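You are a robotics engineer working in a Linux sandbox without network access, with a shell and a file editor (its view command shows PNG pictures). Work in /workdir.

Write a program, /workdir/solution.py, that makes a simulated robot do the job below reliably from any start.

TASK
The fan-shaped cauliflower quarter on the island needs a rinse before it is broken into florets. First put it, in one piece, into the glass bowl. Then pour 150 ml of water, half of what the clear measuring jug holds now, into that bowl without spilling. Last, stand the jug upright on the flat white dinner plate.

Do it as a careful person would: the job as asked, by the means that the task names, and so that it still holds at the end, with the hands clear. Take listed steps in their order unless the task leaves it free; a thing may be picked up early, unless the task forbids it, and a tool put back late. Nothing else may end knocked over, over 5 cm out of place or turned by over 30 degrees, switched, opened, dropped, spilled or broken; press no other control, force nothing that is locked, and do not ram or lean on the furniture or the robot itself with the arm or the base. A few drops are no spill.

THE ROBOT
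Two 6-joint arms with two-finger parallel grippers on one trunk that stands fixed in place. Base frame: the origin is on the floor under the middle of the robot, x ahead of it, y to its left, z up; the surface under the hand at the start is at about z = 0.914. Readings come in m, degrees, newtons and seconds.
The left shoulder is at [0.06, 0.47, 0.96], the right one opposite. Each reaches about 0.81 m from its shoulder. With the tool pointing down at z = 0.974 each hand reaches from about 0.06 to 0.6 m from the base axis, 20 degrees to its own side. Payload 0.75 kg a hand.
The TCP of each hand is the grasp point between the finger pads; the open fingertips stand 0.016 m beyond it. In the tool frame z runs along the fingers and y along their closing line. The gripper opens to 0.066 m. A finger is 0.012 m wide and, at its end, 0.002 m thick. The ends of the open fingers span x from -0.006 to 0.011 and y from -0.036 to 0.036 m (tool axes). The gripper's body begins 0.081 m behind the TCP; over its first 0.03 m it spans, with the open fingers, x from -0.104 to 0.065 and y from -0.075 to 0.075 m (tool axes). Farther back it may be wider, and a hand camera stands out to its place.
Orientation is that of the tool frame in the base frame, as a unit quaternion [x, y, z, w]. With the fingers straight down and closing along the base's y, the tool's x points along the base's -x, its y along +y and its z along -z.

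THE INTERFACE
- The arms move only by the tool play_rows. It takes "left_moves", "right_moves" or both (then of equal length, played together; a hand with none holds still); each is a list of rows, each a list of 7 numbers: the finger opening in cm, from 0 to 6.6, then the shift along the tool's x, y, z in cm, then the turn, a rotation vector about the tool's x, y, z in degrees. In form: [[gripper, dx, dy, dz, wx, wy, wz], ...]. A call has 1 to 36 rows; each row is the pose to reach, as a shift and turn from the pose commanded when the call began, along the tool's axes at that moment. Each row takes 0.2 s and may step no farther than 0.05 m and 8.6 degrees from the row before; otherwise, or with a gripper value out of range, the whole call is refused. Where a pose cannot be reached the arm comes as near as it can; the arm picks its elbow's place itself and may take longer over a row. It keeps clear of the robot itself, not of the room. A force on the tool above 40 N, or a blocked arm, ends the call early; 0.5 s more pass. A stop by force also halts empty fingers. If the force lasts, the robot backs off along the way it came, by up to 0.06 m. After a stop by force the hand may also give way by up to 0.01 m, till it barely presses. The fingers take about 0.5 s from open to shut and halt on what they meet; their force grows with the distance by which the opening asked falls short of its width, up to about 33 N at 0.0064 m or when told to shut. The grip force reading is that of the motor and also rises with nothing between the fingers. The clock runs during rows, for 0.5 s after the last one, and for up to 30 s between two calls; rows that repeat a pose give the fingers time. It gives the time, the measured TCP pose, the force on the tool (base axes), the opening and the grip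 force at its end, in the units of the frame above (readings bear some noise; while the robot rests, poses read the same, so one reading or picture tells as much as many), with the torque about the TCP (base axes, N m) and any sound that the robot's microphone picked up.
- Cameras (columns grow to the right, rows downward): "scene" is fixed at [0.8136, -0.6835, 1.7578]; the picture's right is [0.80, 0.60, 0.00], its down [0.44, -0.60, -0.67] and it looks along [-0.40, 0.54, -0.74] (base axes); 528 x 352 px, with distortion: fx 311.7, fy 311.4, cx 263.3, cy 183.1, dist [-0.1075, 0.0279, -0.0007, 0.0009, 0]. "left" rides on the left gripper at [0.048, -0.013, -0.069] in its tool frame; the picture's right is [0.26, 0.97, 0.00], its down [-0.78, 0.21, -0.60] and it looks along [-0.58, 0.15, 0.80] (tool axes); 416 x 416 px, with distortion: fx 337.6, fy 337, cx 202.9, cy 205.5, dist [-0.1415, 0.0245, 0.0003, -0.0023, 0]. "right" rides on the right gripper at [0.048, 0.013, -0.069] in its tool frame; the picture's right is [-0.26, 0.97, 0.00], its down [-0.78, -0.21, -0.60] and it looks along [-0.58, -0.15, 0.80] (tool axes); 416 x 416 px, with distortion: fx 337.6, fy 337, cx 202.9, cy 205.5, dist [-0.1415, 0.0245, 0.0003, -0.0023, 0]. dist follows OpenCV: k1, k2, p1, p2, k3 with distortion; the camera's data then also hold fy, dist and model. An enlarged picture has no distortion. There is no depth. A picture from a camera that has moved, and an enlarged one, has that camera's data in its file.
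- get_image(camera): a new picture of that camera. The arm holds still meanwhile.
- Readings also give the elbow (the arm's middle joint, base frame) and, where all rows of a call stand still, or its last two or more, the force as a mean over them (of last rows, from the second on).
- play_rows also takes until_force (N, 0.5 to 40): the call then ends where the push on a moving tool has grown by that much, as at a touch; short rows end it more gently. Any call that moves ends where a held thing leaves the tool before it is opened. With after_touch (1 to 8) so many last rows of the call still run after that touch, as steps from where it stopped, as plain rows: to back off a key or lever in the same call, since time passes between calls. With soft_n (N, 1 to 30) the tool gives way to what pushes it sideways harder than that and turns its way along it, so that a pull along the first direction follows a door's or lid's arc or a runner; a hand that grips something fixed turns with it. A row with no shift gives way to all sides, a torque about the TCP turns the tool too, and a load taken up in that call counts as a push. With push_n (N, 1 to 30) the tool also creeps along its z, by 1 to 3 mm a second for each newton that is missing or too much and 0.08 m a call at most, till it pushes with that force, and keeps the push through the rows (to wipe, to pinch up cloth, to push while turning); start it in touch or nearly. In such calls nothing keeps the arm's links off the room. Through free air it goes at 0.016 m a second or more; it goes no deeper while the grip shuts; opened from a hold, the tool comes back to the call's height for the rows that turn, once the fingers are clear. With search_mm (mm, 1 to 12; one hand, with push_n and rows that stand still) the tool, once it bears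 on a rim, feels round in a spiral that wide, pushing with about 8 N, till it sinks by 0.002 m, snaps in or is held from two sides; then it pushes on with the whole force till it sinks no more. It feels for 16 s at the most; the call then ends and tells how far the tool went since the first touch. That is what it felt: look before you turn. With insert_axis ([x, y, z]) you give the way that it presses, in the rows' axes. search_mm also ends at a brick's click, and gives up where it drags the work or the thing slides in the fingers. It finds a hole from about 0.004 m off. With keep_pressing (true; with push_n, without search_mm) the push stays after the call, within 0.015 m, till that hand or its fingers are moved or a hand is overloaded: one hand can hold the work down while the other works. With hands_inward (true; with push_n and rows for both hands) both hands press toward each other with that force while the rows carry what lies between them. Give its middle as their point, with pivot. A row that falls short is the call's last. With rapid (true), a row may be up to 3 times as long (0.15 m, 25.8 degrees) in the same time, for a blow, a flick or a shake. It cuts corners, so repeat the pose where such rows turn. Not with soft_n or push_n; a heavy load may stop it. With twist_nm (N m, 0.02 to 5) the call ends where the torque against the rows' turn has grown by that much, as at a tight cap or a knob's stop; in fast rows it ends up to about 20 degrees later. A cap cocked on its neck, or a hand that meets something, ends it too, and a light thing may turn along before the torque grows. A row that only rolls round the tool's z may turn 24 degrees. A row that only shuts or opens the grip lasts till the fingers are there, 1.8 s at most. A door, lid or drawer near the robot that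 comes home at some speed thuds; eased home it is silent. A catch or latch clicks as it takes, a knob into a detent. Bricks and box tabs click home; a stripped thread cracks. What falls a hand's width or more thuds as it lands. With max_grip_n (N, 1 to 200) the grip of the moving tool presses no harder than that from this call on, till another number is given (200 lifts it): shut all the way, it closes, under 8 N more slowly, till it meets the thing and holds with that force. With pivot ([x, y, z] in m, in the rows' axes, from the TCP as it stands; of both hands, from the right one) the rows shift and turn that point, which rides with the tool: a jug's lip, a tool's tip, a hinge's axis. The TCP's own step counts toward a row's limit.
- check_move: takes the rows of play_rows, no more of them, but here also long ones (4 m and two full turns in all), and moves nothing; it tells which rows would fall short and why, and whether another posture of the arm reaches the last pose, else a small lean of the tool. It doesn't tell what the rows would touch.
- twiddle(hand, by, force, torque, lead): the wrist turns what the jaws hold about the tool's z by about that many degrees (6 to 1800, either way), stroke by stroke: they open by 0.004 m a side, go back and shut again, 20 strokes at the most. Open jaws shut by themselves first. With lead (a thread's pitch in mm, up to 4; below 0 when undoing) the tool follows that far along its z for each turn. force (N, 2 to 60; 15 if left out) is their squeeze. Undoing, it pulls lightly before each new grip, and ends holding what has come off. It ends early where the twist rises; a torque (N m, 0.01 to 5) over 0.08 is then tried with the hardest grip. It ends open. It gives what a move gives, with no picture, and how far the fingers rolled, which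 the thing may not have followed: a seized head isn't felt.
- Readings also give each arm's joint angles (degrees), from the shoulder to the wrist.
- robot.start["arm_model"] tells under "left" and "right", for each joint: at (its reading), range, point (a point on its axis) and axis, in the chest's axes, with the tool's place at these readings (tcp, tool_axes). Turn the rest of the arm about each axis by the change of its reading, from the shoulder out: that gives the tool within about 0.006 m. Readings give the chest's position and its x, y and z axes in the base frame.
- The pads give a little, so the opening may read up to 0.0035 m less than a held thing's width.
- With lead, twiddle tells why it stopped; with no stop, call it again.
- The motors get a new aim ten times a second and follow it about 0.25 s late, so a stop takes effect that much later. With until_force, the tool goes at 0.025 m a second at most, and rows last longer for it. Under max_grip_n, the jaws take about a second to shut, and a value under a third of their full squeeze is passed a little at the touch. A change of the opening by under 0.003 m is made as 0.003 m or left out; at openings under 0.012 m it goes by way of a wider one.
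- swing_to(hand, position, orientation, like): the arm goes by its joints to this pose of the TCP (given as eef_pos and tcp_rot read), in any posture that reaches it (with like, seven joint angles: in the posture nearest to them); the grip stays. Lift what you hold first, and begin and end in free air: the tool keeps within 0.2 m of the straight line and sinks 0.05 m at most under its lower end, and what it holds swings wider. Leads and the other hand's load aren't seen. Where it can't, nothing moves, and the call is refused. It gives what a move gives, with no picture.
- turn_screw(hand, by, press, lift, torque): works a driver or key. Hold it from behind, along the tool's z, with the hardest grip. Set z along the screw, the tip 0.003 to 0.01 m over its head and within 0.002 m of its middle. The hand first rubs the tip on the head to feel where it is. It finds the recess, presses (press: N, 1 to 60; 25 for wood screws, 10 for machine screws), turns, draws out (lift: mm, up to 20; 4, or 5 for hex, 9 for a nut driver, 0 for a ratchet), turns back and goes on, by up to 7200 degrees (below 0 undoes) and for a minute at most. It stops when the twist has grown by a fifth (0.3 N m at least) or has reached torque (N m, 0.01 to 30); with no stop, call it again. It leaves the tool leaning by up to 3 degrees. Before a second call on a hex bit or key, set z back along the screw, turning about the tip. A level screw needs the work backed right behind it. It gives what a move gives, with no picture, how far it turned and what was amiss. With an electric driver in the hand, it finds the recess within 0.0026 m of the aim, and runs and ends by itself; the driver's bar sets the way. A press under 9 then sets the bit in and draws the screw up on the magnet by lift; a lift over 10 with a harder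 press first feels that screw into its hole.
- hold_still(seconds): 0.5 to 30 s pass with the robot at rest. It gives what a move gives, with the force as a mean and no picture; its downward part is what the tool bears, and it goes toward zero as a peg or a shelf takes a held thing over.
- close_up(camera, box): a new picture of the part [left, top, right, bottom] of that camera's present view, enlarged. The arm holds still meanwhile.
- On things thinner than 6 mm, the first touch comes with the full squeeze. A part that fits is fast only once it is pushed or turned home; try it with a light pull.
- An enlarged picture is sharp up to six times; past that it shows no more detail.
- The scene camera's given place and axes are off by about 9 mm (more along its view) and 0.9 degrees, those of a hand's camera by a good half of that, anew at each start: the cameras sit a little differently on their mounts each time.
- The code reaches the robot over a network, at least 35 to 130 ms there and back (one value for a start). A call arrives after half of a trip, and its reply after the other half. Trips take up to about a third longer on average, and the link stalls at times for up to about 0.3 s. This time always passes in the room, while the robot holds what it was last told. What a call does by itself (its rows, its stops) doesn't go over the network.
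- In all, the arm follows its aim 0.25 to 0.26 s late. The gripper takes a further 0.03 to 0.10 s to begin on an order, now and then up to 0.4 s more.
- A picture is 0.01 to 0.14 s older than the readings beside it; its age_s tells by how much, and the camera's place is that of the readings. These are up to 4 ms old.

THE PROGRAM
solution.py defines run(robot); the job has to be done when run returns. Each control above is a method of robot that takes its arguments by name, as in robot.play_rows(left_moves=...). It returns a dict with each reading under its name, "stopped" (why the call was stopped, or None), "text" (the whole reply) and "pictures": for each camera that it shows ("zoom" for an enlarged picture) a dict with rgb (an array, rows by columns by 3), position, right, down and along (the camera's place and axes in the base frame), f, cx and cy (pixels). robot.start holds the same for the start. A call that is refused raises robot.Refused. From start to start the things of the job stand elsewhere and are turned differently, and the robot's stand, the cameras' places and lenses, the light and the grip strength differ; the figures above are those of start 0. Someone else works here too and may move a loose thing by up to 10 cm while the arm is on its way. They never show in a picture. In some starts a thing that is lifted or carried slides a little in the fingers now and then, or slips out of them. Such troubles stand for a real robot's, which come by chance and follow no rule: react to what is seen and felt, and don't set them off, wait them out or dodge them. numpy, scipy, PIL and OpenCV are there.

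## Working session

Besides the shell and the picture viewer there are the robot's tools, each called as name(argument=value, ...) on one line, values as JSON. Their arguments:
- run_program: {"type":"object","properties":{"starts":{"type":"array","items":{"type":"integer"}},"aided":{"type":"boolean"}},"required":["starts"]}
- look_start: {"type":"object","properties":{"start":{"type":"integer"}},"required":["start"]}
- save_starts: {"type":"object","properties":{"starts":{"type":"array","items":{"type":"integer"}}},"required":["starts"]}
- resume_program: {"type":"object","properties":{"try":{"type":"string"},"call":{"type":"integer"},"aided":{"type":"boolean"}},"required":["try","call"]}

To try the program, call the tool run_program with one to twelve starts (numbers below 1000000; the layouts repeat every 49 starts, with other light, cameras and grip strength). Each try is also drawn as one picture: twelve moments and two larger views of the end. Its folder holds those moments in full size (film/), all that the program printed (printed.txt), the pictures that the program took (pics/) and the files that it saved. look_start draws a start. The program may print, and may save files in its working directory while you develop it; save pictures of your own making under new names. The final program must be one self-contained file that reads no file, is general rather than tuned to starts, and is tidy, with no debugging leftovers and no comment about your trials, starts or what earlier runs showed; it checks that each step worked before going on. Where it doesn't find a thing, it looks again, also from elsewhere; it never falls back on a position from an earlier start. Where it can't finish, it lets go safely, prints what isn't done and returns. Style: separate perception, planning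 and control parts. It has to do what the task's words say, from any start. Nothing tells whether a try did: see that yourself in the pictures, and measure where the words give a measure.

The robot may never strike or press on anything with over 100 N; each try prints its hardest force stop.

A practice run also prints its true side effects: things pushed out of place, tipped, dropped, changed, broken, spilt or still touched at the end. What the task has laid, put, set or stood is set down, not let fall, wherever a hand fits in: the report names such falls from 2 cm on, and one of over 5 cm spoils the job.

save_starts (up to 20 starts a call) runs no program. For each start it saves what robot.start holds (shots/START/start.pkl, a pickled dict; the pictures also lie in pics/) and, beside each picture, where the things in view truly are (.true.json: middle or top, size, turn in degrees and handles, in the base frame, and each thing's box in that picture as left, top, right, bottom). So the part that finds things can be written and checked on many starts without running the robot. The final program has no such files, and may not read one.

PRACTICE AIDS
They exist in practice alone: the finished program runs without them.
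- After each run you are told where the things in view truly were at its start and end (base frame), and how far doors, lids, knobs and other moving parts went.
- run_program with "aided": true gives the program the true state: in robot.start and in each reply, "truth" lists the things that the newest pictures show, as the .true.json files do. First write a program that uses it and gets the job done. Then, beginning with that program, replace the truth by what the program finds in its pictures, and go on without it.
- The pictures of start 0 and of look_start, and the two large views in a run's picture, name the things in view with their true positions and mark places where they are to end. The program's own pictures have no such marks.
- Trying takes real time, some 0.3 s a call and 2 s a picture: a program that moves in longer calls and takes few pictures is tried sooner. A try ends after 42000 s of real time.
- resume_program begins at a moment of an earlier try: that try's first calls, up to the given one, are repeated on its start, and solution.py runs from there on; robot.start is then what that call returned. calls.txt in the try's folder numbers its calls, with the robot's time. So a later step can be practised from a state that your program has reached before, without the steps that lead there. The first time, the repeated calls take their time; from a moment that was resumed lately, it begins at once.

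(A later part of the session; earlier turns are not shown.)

run_program(starts=[4,6,2], aided=true)

```text
start 4: the program ran to its end; ended at 113 s after 91 calls; force stops 0; side effects: none; picture: runs/018_start4/film.png
truly, at the start (base frame, m): cored cauliflower quarter middle [0.456, 0.281, 0.976], turned -90.0 degrees; glass bowl middle [0.369, 0.095, 0.961], turned 97.0 degrees; measuring jug middle [0.356, -0.133, 0.986], turned -92.0 degrees; dinner plate middle [0.36, -0.37, 0.926], turned -90.0 degrees; cauliflower floret middle [0.43, 0.331, 0.968], turned -90.0 degrees; cauliflower floret middle [0.415, 0.306, 0.947], turned -90.0 degrees; cauliflower floret middle [0.419, 0.266, 0.943], turned -90.0 degrees; cauliflower floret middle [0.437, 0.247, 0.954], turned -90.0 degrees; cauliflower floret middle [0.485, 0.263, 0.968], turned -90.0 degrees
truly, at the end (base frame, m): cored cauliflower quarter middle [0.383, 0.08, 0.969], turned -108.0 degrees; glass bowl middle [0.369, 0.095, 0.961], turned 97.0 degrees; measuring jug middle [0.356, -0.133, 0.986], turned -92.0 degrees; dinner plate middle [0.36, -0.37, 0.926], turned -90.0 degrees; cauliflower floret middle [0.351, 0.073, 0.94], turned -108.0 degrees; cauliflower floret middle [0.334, 0.087, 0.957], turned -108.0 degrees; cauliflower floret middle [0.34, 0.106, 0.993], turned -108.0 degrees; cauliflower floret middle [0.366, 0.109, 1.016], turned -108.0 degrees; cauliflower floret middle [0.382, 0.124, 0.982], turned -108.0 degrees; cauliflower crumb middle [0.717, -0.168, 0.995], turned -90.0 degrees; stalk sliver middle [0.731, -0.27, 0.993], turned -90.0 degrees; cauliflower crumb middle [0.742, -0.202, 0.996], turned -90.0 degrees; round chopping block middle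 [0.75, -0.251, 0.953], turned -90.0 degrees
[91] step SETBACK the jug is not where it was
[91] d, self, *a, **k))
                                             ~^^^^^^^^^^^^^^^^^^^^
  File "solution.py", line 1761, in _
    try: r = old(self, *a, **k)
             ~~~^^^^^^^^^^^^^^^
  File "solution.py", line 1593, in take
    J = space.approach(hand, Jug, space.things[Jug], grip.tool, carry.posture, (0.1, 0.055))
  File "solution.py", line 1382, in approach
    T = self.look_closely(hand, kind, T, 0.02 if stage else 0.04)
  File "solution.py", line 1362, in look_closely
    raise Setback(f"the {kind.__name__.lower()} is not where it was")
<run_path>.Setback: the jug is not where it was

start 6: the program ran to its end; ended at 62 s after 53 calls; force stops 0; side effects: floret a1 is still touched; picture: runs/018_start6/film.png
truly, at the start (base frame, m): cored cauliflower quarter middle [0.556, 0.331, 0.976], turned -90.0 degrees; glass bowl middle [0.509, 0.165, 0.961], turned -90.0 degrees; measuring jug middle [0.508, -0.071, 0.986], turned -170.0 degrees; dinner plate middle [0.46, -0.32, 0.926], turned -90.0 degrees; cauliflower floret middle [0.53, 0.381, 0.968], turned -90.0 degrees; cauliflower floret middle [0.515, 0.356, 0.947], turned -90.0 degrees; cauliflower floret middle [0.519, 0.316, 0.943], turned -90.0 degrees; cauliflower floret middle [0.56, 0.366, 0.947], turned -90.0 degrees; cauliflower floret middle [0.537, 0.297, 0.954], turned -90.0 degrees; cauliflower floret middle [0.575, 0.329, 0.942], turned -90.0 degrees; cauliflower floret middle [0.585, 0.313, 0.968], turned -90.0 degrees
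truly, at the end (base frame, m): cored cauliflower quarter middle [0.574, 0.277, 0.967], turned -104.0 degrees; glass bowl middle [0.441, 0.119, 0.961], turned -90.0 degrees; measuring jug middle [0.508, -0.071, 0.986], turned -170.0 degrees; dinner plate middle [0.46, -0.32, 0.926], turned -90.0 degrees; cauliflower floret middle [0.555, 0.314, 1.007], turned -104.0 degrees; cauliflower floret middle [0.576, 0.322, 0.974], turned -104.0 degrees; cauliflower floret middle [0.531, 0.312, 0.98], turned -104.0 degrees; cauliflower floret middle [0.584, 0.304, 0.94], turned -104.0 degrees; cauliflower floret middle [0.528, 0.289, 0.946], turned -104.0 degrees; cauliflower floret middle [0.597, 0.275, 0.94], turned -104.0 degrees; cauliflower floret middle [0.545, 0.271, 0.934], turned -104.0 degrees; cauliflower leaf middle [0.523, 0.27, 0.923], turned -104.0 degrees
[53] step SETBACK there is no way from the quarter to the bowl
[53] *a, **k)
             ~~~^^^^^^^^^^^^^^^
  File "solution.py", line 1444, in step
    self.move_into_bowl(Q)
    ~~~~~~~~~~~~~~~~~~~^^^
  File "solution.py", line 1715, in <lambda>
    setattr(cls, name, lambda self, *a, **k: f(old, self, *a, **k))
                                             ~^^^^^^^^^^^^^^^^^^^^
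  File "solution.py", line 1761, in _
    try: r = old(self, *a, **k)
             ~~~^^^^^^^^^^^^^^^
  File "solution.py", line 1491, in move_into_bowl
    raise Setback("there is no way from the quarter to the bowl")
<run_path>.Setback: there is no way from the quarter to the bowl

start 2: the program ran to its end; ended at 9 s after 10 calls; force stops 0; side effects: none; picture: runs/018_start2/film.png
truly, at the start (base frame, m): cored cauliflower quarter middle [0.506, 0.381, 0.976], turned -90.0 degrees; glass bowl middle [0.44, 0.175, 0.961], turned -83.0 degrees; measuring jug middle [0.45, -0.049, 0.986], turned 6.0 degrees; dinner plate middle [0.375, -0.303, 0.926], turned 93.0 degrees; cauliflower leaf middle [0.469, 0.335, 0.943], turned -90.0 degrees; cauliflower floret middle [0.487, 0.347, 0.954], turned -90.0 degrees; cauliflower floret middle [0.469, 0.366, 0.943], turned -90.0 degrees; cauliflower floret middle [0.465, 0.406, 0.947], turned -90.0 degrees; cauliflower floret middle [0.535, 0.363, 0.968], turned -90.0 degrees; cauliflower floret middle [0.48, 0.431, 0.968], turned -90.0 degrees; cauliflower floret middle [0.525, 0.379, 0.942], turned -90.0 degrees; cauliflower floret middle [0.51, 0.416, 0.947], turned -90.0 degrees
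truly, at the end (base frame, m): cored cauliflower quarter middle [0.506, 0.381, 0.976], turned -90.0 degrees; glass bowl middle [0.44, 0.175, 0.961], turned -83.0 degrees; measuring jug middle [0.45, -0.049, 0.986], turned 6.0 degrees; dinner plate middle [0.375, -0.303, 0.926], turned 93.0 degrees; cauliflower leaf middle [0.469, 0.335, 0.943], turned -90.0 degrees; cauliflower floret middle [0.487, 0.347, 0.954], turned -90.0 degrees; cauliflower floret middle [0.469, 0.366, 0.943], turned -90.0 degrees; cauliflower floret middle [0.465, 0.406, 0.947], turned -90.0 degrees; cauliflower floret middle [0.535, 0.363, 0.968], turned -90.0 degrees; cauliflower floret middle [0.48, 0.431, 0.968], turned -90.0 degrees; cauliflower floret middle [0.525, 0.379, 0.942], turned -90.0 degrees; cauliflower floret middle [0.51, 0.416, 0.947], turned -90.0 degrees
[10] step SETBACK no hand can get at the quarter's narrow end
[10] on.py", line 1715, in <lambda>
    setattr(cls, name, lambda self, *a, **k: f(old, self, *a, **k))
                                             ~^^^^^^^^^^^^^^^^^^^^
  File "solution.py", line 1761, in _
    try: r = old(self, *a, **k)
             ~~~^^^^^^^^^^^^^^^
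  File "solution.py", line 1483, in move_into_bowl
    hand, posture = self.choose_hand(Q, Pinch.TOOL)
                    ~~~~~~~~~~~~~~~~^^^^^^^^^^^^^^^
  File "solution.py", line 1453, in choose_hand
    raise Setback("no hand can get at the quarter's narrow end")
<run_path>.Setback: no hand can get at the quarter's narrow end
```

```bash
cd /workdir; ls; ls src dev; wc -l src/*
```

```text
dev
pics
runs
shots
solution.py
src
start0
view
dev:
base.py
bowlfit.py
dbg.py
e1.py
e2.py
e3.py
e4.py
e5.py
e6.py
e7.py
e8.py
e9.py
faceA.png
faceB.png
faceT.png
fing.py
gsearch.py
gsearch2.py
hull.npz
j.py
jugfit.pkl
jugfit.py
lib.py
mk.sh
mkd.sh
pick.py
planes.pkl
planes.py
q.py
qm.pkl
qm2.py
qmodel.py
recon.pkl
recon.py
recon2.pkl
recon2.py
sheet.py
surf.npz
t_routes.py
tile.py
views.pkl

src:
a_geometry.py
c_edges.py
d_shapes.py
e_find.py
ee_cameras.py
f_arm.py
g_plan.py
h_control.py
i_workspace.py
j_job.py
  129 src/a_geometry.py
  232 src/c_edges.py
  204 src/d_shapes.py
  105 src/e_find.py
   37 src/ee_cameras.py
  170 src/f_arm.py
  261 src/g_plan.py
  104 src/h_control.py
  177 src/i_workspace.py
  278 src/j_job.py
 1697 total
```

```bash
cd /workdir; cat src/a_geometry.py src/c_edges.py
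```

```text
import heapq
import itertools

import cv2
import numpy as np
from scipy import ndimage
from scipy.spatial.transform import Rotation

# ----------------------------------------------------------------------------
# Geometry
# ----------------------------------------------------------------------------

X, Y, Z = np.eye(3)
TABLE = 0.914
PORTION = 150.0


def unit(v):
    v = np.asarray(v, float)
    return v / (np.linalg.norm(v, axis=-1, keepdims=True) + 1e-12)


def heading(deg):
    """Level unit vector(s) at the given bearing."""
    a = np.radians(deg)
    return np.stack([np.cos(a), np.sin(a), np.zeros_like(a)], -1)


def bearing(v):
    return float(np.degrees(np.arctan2(v[1], v[0])))


def wrap(deg):
    return (deg + 180.0) % 360.0 - 180.0


def rotation(rotvec_deg):
    return cv2.Rodrigues(np.radians(np.asarray(rotvec_deg, float)))[0]


def rotvec(matrix):
    return Rotation.from_matrix(matrix[:3, :3]).as_rotvec(degrees=True)


def pose(turn=np.eye(3), place=(0, 0, 0)):
    T = np.eye(4)
    T[:3, :3], T[:3, 3] = turn, place
    return T


def inverse(T):
    return pose(T[:3, :3].T, -T[:3, :3].T @ T[:3, 3])


def apply(T, points):
    return np.asarray(points, float) @ T[:3, :3].T + T[:3, 3]


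def frame(z_axis, y_axis, place):
    """The pose with this z axis whose y axis is nearest to the given one."""
    z = unit(z_axis)
    y = unit(y_axis - z * np.dot(y_axis, z))
    return pose(np.column_stack([np.cross(y, z), y, z]), place)


def aimed(towards, pitch, place):
    """The tool pointing at a bearing and pitched down, its fingers closing level."""
    ahead = heading(towards)
    return frame(ahead * np.cos(np.radians(pitch)) - Z * np.sin(np.radians(pitch)), np.cross(Z, ahead), place)


def shifted(T, by):
    return pose(T[:3, :3], T[:3, 3] + by)


def backed(T, distance):
    """The tool pose drawn back along its own fingers."""
    return shifted(T, -distance * T[:3, 2])


def turned(T, rotvec_deg, centre):
    R = rotation(rotvec_deg)
    return pose(R @ T[:3, :3], centre + R @ (T[:3, 3] - centre))


def spins(T, angles):
    return [turned(T, Z * a, T[:3, 3]) for a in angles]


def upright_turn(T):
    """The shortest turn from upright to the lean of T."""
    return pose(rotation(unit(np.cross(Z, T[:3, 2])) * tilt_of(T)))


def standing(place, yaw=0.0, height=TABLE):
    return pose(rotation(Z * yaw), (place[0], place[1], height))


def yaw_of(T):
    return bearing(T[:3, 0])


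def tilt_of(T):
    return float(np.degrees(np.arccos(np.clip(T[2, 2], -1, 1))))


def gap(A, B):
    """Distance (m) and angle (degrees) between two poses."""
    return np.linalg.norm(A[:3, 3] - B[:3, 3]), np.linalg.norm(rotvec(inverse(A) @ B))


def level_distance(a, b):
    return float(np.hypot(a[0] - b[0], a[1] - b[1]))


def between(A, B, step, turn):
    """Poses after A up to B, at most step (m) and turn (degrees) apart."""
    distance, angle = gap(A, B)
    count = max(1, int(np.ceil(max(distance / step, angle / turn))))
    spin = rotvec(inverse(A) @ B)
    return [pose(A[:3, :3] @ rotation(spin * s), A[:3, 3] + (B[:3, 3] - A[:3, 3]) * s)
            for s in np.arange(1, count + 1) / count]


def through(poses, step, turn):
    """The path from the first pose through the others, in short steps."""
    return poses[:1] + [T for A, B in zip(poses, poses[1:]) for T in between(A, B, step, turn)]


# ----------------------------------------------------------------------------
# Perception: pictures, and outlines fitted to their edges
# ----------------------------------------------------------------------------

# What an edge looks like: the mix of log colour channels that falls when it is
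# crossed outwards, or None for any step or thin line.
PALE = (-0.7, 0.0, 1.0)
DARK = (-1.0, 0.0, 0.0)
LINE = None


class View:
    """A picture with its camera; doubt is how far the camera's height (m) and tilt (degrees) may be off."""

    def __init__(self, picture, doubt=(0.009, 1.0)):
        self.doubt = doubt
        axes = np.column_stack([picture[k] for k in ("right", "down", "along")])
        self.pose = pose(Rotation.from_matrix(axes).as_matrix(), picture["position"])
        self.focal = np.array([picture["f"], picture.get("fy", picture["f"])], float)
        self.centre = np.array([picture["cx"], picture["cy"]], float)
        self.lens = np.array(picture.get("dist", np.zeros(5)), float)
        self.rgb = np.asarray(picture["rgb"])
        self.size = np.array(self.rgb.shape[1::-1])
        self.log = cv2.GaussianBlur(np.log(self.rgb.astype(np.float32) + 15), (0, 0), 0.6)
        self.hidden = np.zeros(self.rgb.shape[:2], bool)
        self.edges = {}

    @property
    def eye(self):
        return self.pose[:3, 3]

    def project(self, points):
        local = apply(inverse(self.pose), points)
        depth = np.maximum(local[..., 2], 1e-3)
        x, y = local[..., 0] / depth, local[..., 1] / depth
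        k1, k2, p1, p2 = self.lens[:4]
        r2 = np.minimum(x * x + y * y, 2.0)
        scale = 1 + k1 * r2 + k2 * r2 * r2
        u = x * scale + 2 * p1 * x * y + p2 * (r2 + 2 * x * x)
        v = y * scale + p1 * (r2 + 2 * y * y) + 2 * p2 * x * y
        return np.stack([u, v], -1) * self.focal + self.centre

    def hide_arms(self, balls):
        """Disregard what is dark in and around the balls that cover the arms."""
        discs = np.zeros(self.hidden.shape, np.uint8)
        for ball in balls[apply(inverse(self.pose), balls[:, :3])[:, 2] > 0.025]:
            u, v = np.clip(self.project(ball[:3]), -5000, 5000).astype(int).tolist()
            cv2.circle(discs, (u, v), int(self.scale(ball[:3]) * (ball[3] + 0.025)), 1, -1)
        dark = ndimage.binary_opening((discs > 0) & (self.log.max(axis=2) < np.log(115)), iterations=2)
        self.hidden |= ndimage.binary_dilation(dark, iterations=4)

    def scale(self, point):
        """Pixels to the metre at a point."""
        return self.focal[0] / max((point - self.eye) @ self.pose[:3, 2], 0.02)

    def frames(self, pixels, margin=2):
        return np.all((pixels > margin) & (pixels < self.size - 1 - margin), axis=-1)

    def shows(self, pixels):
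        u, v = np.moveaxis(np.clip(pixels, 0, self.size - 1).astype(int), -1, 0)
        return self.frames(pixels) & ~self.hidden[v, u]

    def sample(self, pixels, image=None):
        image = self.log if image is None else image
        grid = pixels.reshape(len(pixels), -1, 2).astype(np.float32)
        values = cv2.remap(image, grid, None, cv2.INTER_LINEAR, borderMode=cv2.BORDER_REPLICATE)
        return values.reshape(pixels.shape[:-1] + image.shape[2:])

    def edge_profiles(self, pixels, normals, kind, reach):
        """Edge strength (0 to 1) at each offset from -reach to reach along the normals."""
        across = np.arange(-reach - 4, reach + 5)
        line = pixels[:, None] + across[None, :, None] * normals[:, None]
        sideways = normals[:, None, ::-1] * (1, -1)
        strip = np.mean([self.sample(line + s * sideways) for s in (-3, -1.5, 0, 1.5, 3)], axis=0)
        if kind is LINE:
            slope = ndimage.gaussian_filter1d(strip, 0.8, axis=1, order=1)
            bend = ndimage.correlate1d(strip, [-0.3, -0.15, 0.9, -0.15, -0.3], axis=1)
            energy = np.sqrt(np.mean(slope ** 2 + bend ** 2, axis=2))
            half = 0.025
        else:
            energy = np.maximum(-ndimage.gaussian_filter1d(strip @ kind, 0.8, axis=1, order=1), 0)
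            half = 0.04
        crest = energy / (ndimage.maximum_filter1d(energy, 5, axis=1) + 1e-9)
        strength = energy ** 2 / (energy ** 2 + half ** 2) * crest ** 4
        return (strength * self.shows(line))[:, 4:-4]

    def edge_maps(self, kind, slack):
        """For each of 12 directions of the normal, how clearly such an edge passes within slack pixels."""
        if kind not in self.edges:
            image = self.log if kind is LINE else self.log @ np.float32(kind)[:, None]
            du, dv, duu, duv, dvv = (ndimage.gaussian_filter(image, (0.7, 0.7, 0), order=order) for order in
                                     ((0, 1, 0), (1, 0, 0), (0, 2, 0), (1, 1, 0), (2, 0, 0)))
            maps = []
            for c, s, _ in heading(np.arange(12) * 30.0).astype(np.float32):
                stroke = np.zeros((7, 7), np.float32)
                for k in np.linspace(-3, 3, 13):
                    stroke[round(3 + k * c), round(3 - k * s)] += 1 / 13
                slope = cv2.filter2D(c * du + s * dv, -1, stroke)
                if kind is LINE:
                    bend = cv2.filter2D(c * c * duu + 2 * c * s * duv + s * s * dvv, -1, stroke)
                    power = np.mean(slope ** 2 + bend ** 2, axis=2) / 0.025 ** 2
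                else:
                    power = np.minimum(slope, 0) ** 2 / 0.04 ** 2
                maps.append(power / (power + 1) * ~self.hidden)
            self.edges[kind] = maps
        disc = cv2.getStructuringElement(cv2.MORPH_ELLIPSE, (2 * slack + 1,) * 2)
        maps = np.array([cv2.dilate(m, disc) for m in self.edges[kind]])
        return maps - 0.35 * (np.roll(maps, 3, axis=0) + np.roll(maps, -3, axis=0))


class Curve:
    """Points on an edge, each with the edge's direction and a direction that leads outwards."""

    def __init__(self, points, along, outward, kind):
        self.points, self.along, self.outward, self.kind = points, along, outward, kind

    @classmethod
    def through(cls, corners, inside, kind, spacing=0.003):
        """The polyline through the corners; inside is a point on its inner side."""
        corners = np.asarray(corners, float)
        points, along = [], []
        for a, b in zip(corners, corners[1:]):
            count = max(1, round(np.linalg.norm(b - a) / spacing))
            points += [a + (b - a) * (i + 0.5) / count for i in range(count)]
            along += [unit(b - a)] * count
        return cls(np.array(points), np.array(along), unit(np.array(points) - inside), kind)

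    @classmethod
    def ring(cls, radius, height, kind, count=72):
        outward = heading(np.arange(count) * 360 / count)
        points = outward * np.reshape(radius, (-1, 1)) + Z * height
        return cls(points, unit(np.roll(points, -1, 0) - np.roll(points, 1, 0)), outward, kind)

    def part(self, keep, outward=None):
        outward = self.outward[keep] if outward is None else np.tile(outward, (keep.sum(), 1))
        return Curve(self.points[keep], self.along[keep], outward, self.kind)

    def tube(self, eye, axis, half_along_axis, half_across):
        """The two edges that the eye sees of a bar of oval section which follows this curve."""
        sideways = unit(np.cross(self.along, eye - self.points))
        across = np.cross(self.along, axis)
        edge = ((sideways @ axis)[:, None] * axis * half_along_axis ** 2
                + np.sum(sideways * across, axis=1, keepdims=True) * across * half_across ** 2)
        edge /= np.sqrt(np.sum(edge * sideways, axis=1, keepdims=True))
        return [Curve(self.points + s * edge, self.along, s * sideways, self.kind) for s in (-1, 1)]

    def seen(self, view, T):
        """Pixels and outward normals of the curve on a thing at pose T."""
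        pixels, ahead, out = view.project(apply(T, [self.points, self.points + 1e-4 * self.along,
                                                    self.points + 1e-4 * self.outward]))
        normals = unit(ahead - pixels)[:, ::-1] * (1, -1)
        flip = np.sum(normals * (out - pixels), axis=1) < 0
        return pixels, np.where(flip[:, None], -normals, normals)


def outline_of(shape, view, T):
    return shape(apply(inverse(T), view.eye))


def agreement(view, shape, T, slack=1):
    """How well (0 to 1) the shape's outline at pose T lies on the picture's edges."""
    total = count = 0
    for curve in outline_of(shape, view, T):
        pixels, normals = curve.seen(view, T)
        total += view.edge_profiles(pixels, normals, curve.kind, slack).max(axis=1).sum()
        count += np.where(view.shows(pixels), 1.0, 0.3).sum()
    return total / max(count, 1)


def align(view, shape, placed, spread, widest):
    """Pull an outline onto the picture's edges, searching ever more narrowly from widest pixels down.

    placed(x) is the thing's pose for the unknowns x, expected at 0 with the given spread.
    """
    spread = np.asarray(spread, float)
    x = np.zeros(len(spread))
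    for width in (w for w in (12, 10, 8, 6, 4, 3, 2, 1.5, 1, 1) if w <= widest):
        T = placed(x * spread)
        nudged = [placed((x + 0.01 * e) * spread) for e in np.eye(len(x))]
        offsets = np.arange(-int(3 * width), int(3 * width) + 1)
        slopes, profiles = [], []
        for curve in outline_of(shape, view, T):
            pixels, normals = curve.seen(view, T)
            moved = view.project(np.array([apply(N, curve.points) for N in nudged])) - pixels
            slopes.append(np.sum(moved * normals, axis=2).T / 0.01)
            profiles.append(view.edge_profiles(pixels, normals, curve.kind, offsets[-1]))
        slope, profile = np.vstack(slopes), np.vstack(profiles)
        step = np.zeros(len(x))
        for _ in range(5):
            pull = profile * np.exp(-0.5 * ((offsets - (slope @ step)[:, None]) / width) ** 2)
            mass = pull.sum(axis=1) + 1e-9
            weight = 0.3 * mass / (mass + 0.3) / width ** 2
            target = pull @ offsets / mass
            step = np.linalg.solve(slope.T @ (slope * weight[:, None]) + np.eye(len(x)),
                                   slope.T @ (weight * target) - x)
        x = x + step
    return placed(x * spread)


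def scan(view, shape, guesses, reach, step, keep):
    """Slide each guessed pose over a level grid; the best places, well apart, come first."""
    middle = guesses[0][:3, 3]
    slack = max(1, round(0.6 * step * view.scale(middle)))
    xs, ys = (np.arange(-r, r + step / 2, step) for r in np.broadcast_to(reach, 2))
    grid = np.stack(np.broadcast_arrays(xs[:, None], ys, 0.0), -1).reshape(-1, 3)
    grid = grid[view.frames(view.project(middle + grid), -40)]
    tiles = np.round(grid / 0.2) @ (1000, 1, 0)
    scores, maps = np.zeros((len(guesses), len(grid))), {}
    for (i, guess), tile in itertools.product(enumerate(guesses), np.unique(tiles)):
        shifts = grid[tiles == tile]
        T = shifted(guess, shifts.mean(axis=0))
        total = count = 0
        for curve in outline_of(shape, view, T):
            if curve.kind not in maps:
                maps[curve.kind] = view.edge_maps(curve.kind, slack)
            normals = curve.seen(view, T)[1][::2]
            direction = np.round(np.arctan2(normals[:, 1], normals[:, 0]) * 6 / np.pi).astype(int) % 12
            pixels = view.project(apply(guess, curve.points[::2]) + shifts[:, None])
            u, v = np.moveaxis(np.clip(pixels + 0.5, 0, view.size - 1).astype(int), -1, 0)
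            shown = view.shows(pixels)
            total = total + np.sum(maps[curve.kind][direction, v, u] * shown, axis=1)
            count = count + np.sum(np.where(shown, 1.0, 0.4), axis=1)
        scores[i, tiles == tile] = total / count
    found = []
    while len(found) < keep and scores.size and scores.max() > 0:
        i, j = np.unravel_index(scores.argmax(), scores.shape)
        found.append((scores[i, j], shifted(guesses[i], grid[j])))
        alike = np.array([gap(guesses[i], g)[1] < 25 for g in guesses])
        scores[np.ix_(alike, np.linalg.norm(grid - grid[j], axis=1) < 4 * step)] = 0
    return found
```

```bash
cd /workdir; cat src/d_shapes.py src/e_find.py src/ee_cameras.py
```

```text
# ----------------------------------------------------------------------------
# Perception: the shapes of the things
# ----------------------------------------------------------------------------


def finger_outline(_eye):
    """The open fingers as their own camera sees them (tool frame)."""
    corners = np.array([(10.7, 42.9, 0), (8.3, 32.9, 16), (-3, 33.5, 16), (-9.7, 33.5, -25)]) / 1000
    return [Curve.through(corners * (1, side, 1), np.array([0.003, side * 0.037, 0]), DARK, 0.0012)
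            for side in (-1, 1)]


class Thing:
    """A kind of thing: its outline, the cone that covers it (SOLID) and the ball that shows all of it (SIZE)."""

    SOLID = SIZE = None

    @classmethod
    def resting(cls, T):
        """The pose on the table that is nearest to T."""
        return standing(T[:3, 3])

    @classmethod
    def middle(cls, T):
        return apply(T, Z * cls.SOLID[2] / 2)

    @classmethod
    def search(cls, place, _level):
        """The poses and the outline with which to look for it in a wide picture."""
        return [standing(place)], cls.outline


class Quarter(Thing):
    """The cauliflower quarter about its centre of mass, lying on its curd.

    Two fan-shaped cut faces and the flat coring cut between them, over a round curd.
    It also rests propped on its broad end, with the floret at its narrow end raised.
    """

    HEIGHT = 0.038
    PROPPED, PROPPED_HEIGHT = rotation((50.1, 18.2, -0.6)), 0.047
    SOLID = (0.06, 0.065, 0.12)
    SIZE = 0.08
    RIMS = [np.array(rim) / 1000 for rim in (
        [(48, -31, 40), (56, -32, 29), (62, -30, 18), (65, -24, 7), (66, -17, -3), (61, -4, -11),
         (57, 6, -15), (51, 16, -16), (45, 20, -12), (44, 26, -17), (41, 32, -20), (29, 46, -16),
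         (20, 53, -11), (12, 57, -3), (7, 56, 6), (0, 65, 8), (-9, 73, 12), (-15, 73, 21), (-23, 69, 36)],
        [(-23, 69, 36), (-30, 68, 29), (-36, 65, 22), (-41, 57, 15), (-45, 47, 9), (-44, 38, 8),
         (-50, 37, 3), (-54, 32, -3), (-57, 21, -9), (-60, 12, -13), (-58, 2, -13), (-55, -3, -11),
         (-57, -10, -14), (-55, -24, -15), (-50, -37, -12), (-43, -48, -7), (-35, -51, 1),
         (-30, -57, 5), (-21, -60, 14), (-13, -59, 22), (-9, -55, 27)],
        [(-9, -55, 27), (0, -53, 29), (10, -47, 32), (20, -45, 34), (29, -41, 36), (41, -39, 38),
         (48, -31, 40)])]
    NORMALS = unit([(0.717, 0.520, 0.464), (-0.714, -0.130, 0.688), (-0.181, -0.093, 0.979)])
    OFFSETS = np.array([0.0370, 0.0323, 0.0335])
    CURD = np.array([
        (15, -29, -35), (-22, 22, -33), (-20, -19, -38), (6, 31, -33), (-29, -36, -31), (16, -48, 2),
        (-36, 14, -32), (-33, -55, -6), (-37, 56, 5), (22, -50, 14), (-40, 20, -28), (25, 32, -29),
        (-4, 60, -6), (-46, -38, -20), (-7, 5, -38), (-48, -13, -23), (28, 41, -22)]) / 1000
    POINTS = np.vstack([CURD] + RIMS)
    RIM_CURVES = [Curve.through(rim, rim.mean(axis=0), PALE) for rim in RIMS]

    @classmethod
    def resting(cls, T):
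        return pose(T[:3, :3], (*T[:2, 3], TABLE + (cls.HEIGHT if tilt_of(T) < 25 else cls.PROPPED_HEIGHT)))

    @classmethod
    def middle(cls, T):
        return T[:3, 3]

    @classmethod
    def search(cls, place, _level=None, every=30):
        return [T for turn in (np.eye(3), cls.PROPPED)
                for T in spins(cls.resting(pose(turn, place)), range(0, 360, every))], cls.outline

    @classmethod
    def outline(cls, eye):
        facing = (cls.NORMALS @ eye - cls.OFFSETS) / np.linalg.norm(eye) > 0.1
        curves = list(itertools.compress(cls.RIM_CURVES, facing))
        for fan, rim in zip(facing, cls.RIMS[:2]):
            if fan != facing[2]:
                curves.append(Curve.through(rim[[0, -1]], np.zeros(3), PALE))
        if facing[0] and facing[2]:
            curves.append(Curve.through(cls.RIMS[0][[0, -1]], np.zeros(3), LINE))
        local = apply(inverse(frame(-eye, np.roll(eye, 1) + X, eye)), cls.POINTS)
        hull = cv2.convexHull((local[:, :2] / local[:, 2:]).astype(np.float32), returnPoints=False).ravel()
        on_seen_rim = np.concatenate([np.zeros(len(cls.CURD), bool)]
                                     + [np.full(len(rim), f) for rim, f in zip(cls.RIMS, facing)])
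        for pair in zip(hull, np.roll(hull, 1)):
            ends = cls.POINTS[list(pair)]
            if not on_seen_rim[list(pair)].all() and np.linalg.norm(ends[0] - ends[1]) < 0.08:
                curves.append(Curve.through(ends, np.zeros(3), PALE, 0.005))
        return curves


class Bowl(Thing):
    """The glass bowl about the middle of its foot: a thick rim above a foot ring."""

    RIM, FOOT = Curve.ring(0.0993, 0.091, PALE), Curve.ring(0.0444, 0.0048, PALE, 36)
    INSIDE = ((0.0, 0.04, 0.055, 0.068, 0.081, 0.093), (0.009, 0.009, 0.017, 0.032, 0.058, 0.094))
    SOLID = (0.075, 0.106, 0.1)
    SIZE = 0.11

    @classmethod
    def outline(cls, eye):
        return cls.RIM.tube(eye, Z, 0.0028, 0.006) + cls.FOOT.tube(eye, Z, 0.0005, 0.0068)


class Plate(Thing):
    FLOOR, FLOOR_RADIUS = 0.008, 0.077
    EDGES = [Curve.ring(0.135, 0.024, PALE, 90), Curve.ring(FLOOR_RADIUS, 0.0064, LINE, 24)]
    SOLID = (0.135, 0.135, 0.026)
    SIZE = 0.14

    @classmethod
    def outline(cls, _eye):
        return cls.EDGES


class Block(Thing):
    """The round chopping block, which only has to be kept clear of."""

    EDGES = [Curve.ring(0.202, 0.079, LINE, 120)]
    SOLID = (0.205, 0.205, 0.082)
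    SIZE = 0.21

    @classmethod
    def outline(cls, _eye):
        return cls.EDGES


class Jug(Thing):
    """The measuring jug about the middle of its base, with x towards the handle."""

    FOOT, TOP, HEIGHT = 0.0517, 0.060, 0.1434
    LIP = np.array([-0.0723, 0, HEIGHT])
    HANDLE = 0.0965
    FLOOR, BORE, FLARE = 0.0024, 0.049, 0.042
    SOLID = (0.053, 0.065, 0.145)
    SIZE = 0.1
    RIM = Curve.ring(TOP + 0.0123 * np.exp(-((np.arange(72) * 5 - 180) / 16) ** 2), HEIGHT, LINE)
    BAR = Curve.through([(TOP, 0, 0.1286)]
                        + [(0.0794 + 0.018 * np.sin(a), 0, 0.1104 + 0.018 * np.cos(a))
                           for a in np.radians(np.arange(0, 91, 15))]
                        + [(0.0946, 0, 0.031)], np.zeros(3), LINE, 0.004)
    BAR_SECTION = (0.0094, 0.005)
    BALLS = np.array([(*(heading(a) * r + Z * z), 0.01) for a in range(0, 360, 30)
                      for r, z in ((0.042, 0.01), (0.044, 0.04), (0.046, 0.07), (0.05, 0.134))]
                     + [(0.095, 0, 0.04, 0.01), (0.095, 0, 0.08, 0.01), (-0.062, 0, 0.134, 0.01)])

    @classmethod
    def resting(cls, T):
        return standing(T[:3, 3], yaw_of(T))

    @classmethod
    def search(cls, place, level):
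        rim = Curve.ring(cls.TOP, cls.HEIGHT, LINE, 48)
        return [standing(place)], lambda eye: [rim] + cls.walls(eye) + cls.water(eye, level)

    @classmethod
    def walls(cls, eye):
        base = Curve.ring(cls.FOOT, 0.001, LINE)
        slope = (cls.TOP - cls.FOOT) / cls.HEIGHT
        aside = np.degrees(np.arccos(np.clip((cls.FOOT + slope * eye[2]) / np.hypot(*eye[:2]), -1, 1)))
        flanks = [Curve.through([heading(bearing(eye) + s * aside) * (cls.FOOT + slope * z) + Z * z
                                 for z in (0, 0.115)], Z * 0.05, LINE, 0.005) for s in (-1, 1)]
        return [base.part(base.outward @ eye > 0)] + flanks

    @classmethod
    def outline(cls, eye):
        return [cls.RIM] + cls.walls(eye) + cls.BAR.tube(eye, Y, *cls.BAR_SECTION)

    @classmethod
    def water(cls, eye, level):
        """The darker band that the water's side shows: its upper edge and its near lower edge."""
        top = Curve.ring(cls.BORE + cls.FLARE * (level - cls.FLOOR), level, DARK)
        near = top.outward @ unit(eye * (1, 1, 0))
        return [top.part(np.abs(near) > 0.35, Z), Curve.ring(cls.BORE, cls.FLOOR, DARK).part(near > 0.35, -Z)]

    @classmethod
    def filled(cls, level):
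        return lambda eye: cls.outline(eye) + cls.water(eye, level)

    @classmethod
    def volume(cls, level, tilt=0.0):
        """Millilitres under a water surface that passes the lip's place at this height."""
        z = np.linspace(cls.FLOOR, cls.HEIGHT, 600)
        radius = cls.BORE + cls.FLARE * (z - cls.FLOOR)
        shore = cls.LIP[0] + (level - z) / max(np.tan(np.radians(tilt)), 1e-6)
        angle = np.arccos(np.clip(-shore / radius, -1, 1))
        return float(np.mean(radius ** 2 * (angle - np.sin(2 * angle) / 2)) * (z[-1] - z[0]) * 1e6)

    @classmethod
    def level(cls, volume):
        levels = np.linspace(cls.FLOOR, cls.HEIGHT, 50)
        return float(np.interp(volume, [cls.volume(h) for h in levels], levels))

    @classmethod
    def tilt_leaving(cls, volume):
        """The tilt at which all but this many millilitres run out."""
        tilts = np.arange(80.0, 30, -1)
        return float(np.interp(volume, [cls.volume(cls.HEIGHT, t) for t in tilts], tilts))


# ----------------------------------------------------------------------------
# Perception: finding things in a picture
# ----------------------------------------------------------------------------


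def camera_mount_error(view, tool):
    """The correction, in the tool frame, that puts the open fingers where their camera sees them."""
    fits = [align(view, finger_outline, lambda x: tool @ pose(place=x + guess), [0.005] * 3, 10)
            for guess in itertools.product((-0.005, 0, 0.005), (-0.003, 0.003), (0,))]
    return inverse(max(fits, key=lambda T: agreement(view, finger_outline, T))) @ tool


def fit_near(view, shape, T, width=8, shift=0.02, rise=0.0, spin=15.0, lean=0.0):
    """The agreement and pose of a thing near T, seen by a camera whose place and tilt are a little off."""
    def placed(x):
        near = turned(shifted(T, x[:3]), x[3:6], T[:3, 3] + x[:3])
        skewed = turned(near, (x[6], x[7], 0), view.eye)
        return shifted(skewed, (near - skewed)[:3, 3] * (1, 1, 0))

    height, tilt = view.doubt
    fitted = align(view, shape, placed, [shift, shift, np.hypot(height, rise), lean, lean, spin, tilt, tilt], width)
    return agreement(view, shape, fitted), fitted


def fit_around(view, shape, guesses, reach, rise=0.0, lean=0.0):
    """Like fit_near, for a thing that lies within reach of one of the guesses."""
    distance = np.linalg.norm(guesses[0][:3, 3] - view.eye)
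    sway = np.hypot(np.hypot(view.doubt[0], rise), distance * np.radians(view.doubt[1]))
    heights = (0, -1.3 * sway, 1.3 * sway) if sway > 0.03 * distance else (0,)
    step = max(6 / view.scale(guesses[0][:3, 3]), reach / 16)
    found = scan(view, shape, [shifted(T, Z * h) for T in guesses for h in heights], reach, step, 6)
    starts = [T for _, T in found] + guesses[:1]
    return max((fit_near(view, shape, T, 10, rise=rise, lean=lean) for T in starts), key=lambda fit: fit[0])


def fit_quarter(view, guess, reach, sure):
    """Like fit_around, for a quarter that lies as guessed or else in any of its resting poses."""
    fit = fit_around(view, Quarter.outline, spins(guess, (0, -12, 12, -24, 24)), reach, lean=4.0)
    if fit[0] < sure:
        anyhow = fit_around(view, Quarter.outline, Quarter.search(guess[:3, 3], every=15)[0], reach, lean=4.0)
        fit = max(fit, anyhow, key=lambda f: f[0])
    return fit


def fit_jug(view, shape, guess, reach):
    """Like fit_around, for a jug that may be turned any way: its body first, then its handle."""
    fit = fit_around(view, shape, spins(guess, range(0, 360, 30)), reach)
    ways = spins(fit[1], range(0, 360, 2))
    scores = []
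    for T in ways:
        sides = Jug.BAR.tube(apply(inverse(T), view.eye), Y, *Jug.BAR_SECTION)
        scores.append(np.mean(np.min([view.edge_profiles(*side.seen(view, T), LINE, 2).max(axis=1)
                                      for side in sides], axis=0)))
    peaks = np.where(scores >= ndimage.maximum_filter1d(scores, 11, mode="wrap"), scores, 0)
    fits = [fit_near(view, shape, ways[i], 3, spin=3) for i in np.argsort(-peaks)[:3]]
    return max(fits + [fit], key=lambda f: f[0])


def water_level(view, T, low, high):
    """The agreement and height of the water's surface in the jug at T, which stands about upright."""
    eye = apply(inverse(T), view.eye)
    level = inverse(upright_turn(T)) @ T

    def surface(height):
        top = Jug.water(eye, height)[0]
        top = Curve(top.points - Z * height, top.along, top.outward, top.kind)
        return (lambda _: [top]), pose(level[:3, :3], apply(T, Z * height))

    heights = np.arange(low, high, 0.0005)
    best = heights[np.argmax([agreement(view, *surface(h), slack=2) for h in heights])]
    shape, flat = surface(best)
    top = align(view, shape, lambda x: turned(shifted(flat, T[:3, 2] * x[0]), (x[1], x[2], 0), flat[:3, 3]),
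                [0.003, 2, 2], 4)
    floor = align(view, lambda e: Jug.water(e, best)[1:], lambda x: shifted(T, T[:3, 2] * x[0]), [0.001], 2)
    return agreement(view, shape, top), float(apply(inverse(floor), top[:3, 3])[2])


def table_outline(view, feet):
    """The corners of the table's top: the wood around the feet of the things that stand on it."""
    cell = 0.01
    axes = [np.arange(low - 0.3, high + 0.3, cell) for low, high in zip(feet.min(axis=0), feet.max(axis=0))]
    grid = np.stack(np.broadcast_arrays(axes[0][:, None], axes[1], TABLE), -1)
    pixels = view.project(grid)
    colour = view.sample(pixels)
    among = np.zeros(grid.shape[:2], np.uint8)
    cv2.fillConvexPoly(among, cv2.convexHull(((feet - grid[0, 0, :2]) / cell)[:, ::-1].astype(np.int32)), 1)
    warmth = colour[..., 0] - colour[..., 2]
    bare = (among > 0) & (warmth > np.median(warmth[among > 0]) - 0.1)
    off = colour - np.median(colour[bare & (colour[..., 1] >= np.median(colour[bare][:, 1]))], axis=0)
    wood = (np.abs(off.mean(axis=2)) < 0.2) & (np.ptp(off, axis=2) < 0.2) & view.shows(pixels)
    labels = ndimage.label(ndimage.binary_opening(wood, iterations=2))[0]
    top = np.isin(labels, labels[among > 0]) & (labels > 0)
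    return cv2.convexHull(np.vstack([grid[top][:, :2], feet]).astype(np.float32))


def paleness(view, centre, radius):
    """The share of a level disc that shows cauliflower white instead of wood or glass."""
    points = np.vstack([centre + heading(np.arange(0, 360, 15.0)) * r for r in np.linspace(0.2, 1, 5) * radius])
    pixels = view.project(points)
    colour = view.sample(pixels[None])[0]
    wood = np.median(view.sample(view.project(centre + heading(np.arange(0, 360, 5.0)) * 0.13)[None])[0], axis=0)
    shown = view.shows(pixels)
    return np.sum(((colour - wood) @ PALE > 0.15) & shown) / max(shown.sum(), 0.5 * len(points))


class Cameras:
    """Takes pictures and gives them as Views in the frame in which the hands move."""

    def __init__(self, link, hands):
        self.link, self.hands = link, hands
        self.scene_shift = np.zeros(3)
        self.wide = {name: View(picture) for name, picture in link.readings["pictures"].items()}
        self.scene = self.wide["scene"].pose
        self.mount_error = {side: camera_mount_error(self.wide[side], hand.pose) for side, hand in hands.items()}
        self.on_tool = {side: self.mount_error[side] @ inverse(hand.pose) @ self.wide[side].pose
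                        for side, hand in hands.items()}

    def box(self, camera, point, radius):
        """The part of the camera's picture that shows a ball around the point."""
        wide = self.wide[camera]
        wide.pose = (shifted(self.scene, self.scene_shift) if camera == "scene"
                     else self.hands[camera].pose @ self.on_tool[camera])
        half = wide.size / wide.size[1] * np.clip(radius * wide.scale(point), wide.size[1] / 12, wide.size[1] / 2)
        middle = np.clip(wide.project(point), half, wide.size - half)
        return np.concatenate([middle - half, middle + half]).astype(int).tolist()

    def view(self, camera, point=None, radius=None):
        """A new picture, enlarged around the point if one is given."""
        if point is None:
            picture = self.link.call("get_image", camera=camera)["pictures"][camera]
        else:
            picture = self.link.call("close_up", camera=camera, box=self.box(camera, point, radius))["pictures"]["zoom"]
        if camera == "scene":
            view = View(picture)
            view.pose = shifted(view.pose, self.scene_shift)
        else:
            view, tool = View(picture, (0.005, 3.0)), self.hands[camera].pose
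            view.pose = tool @ self.mount_error[camera] @ inverse(tool) @ view.pose
        view.hide_arms(np.vstack([hand.balls() for hand in self.hands.values()]))
        return view
```

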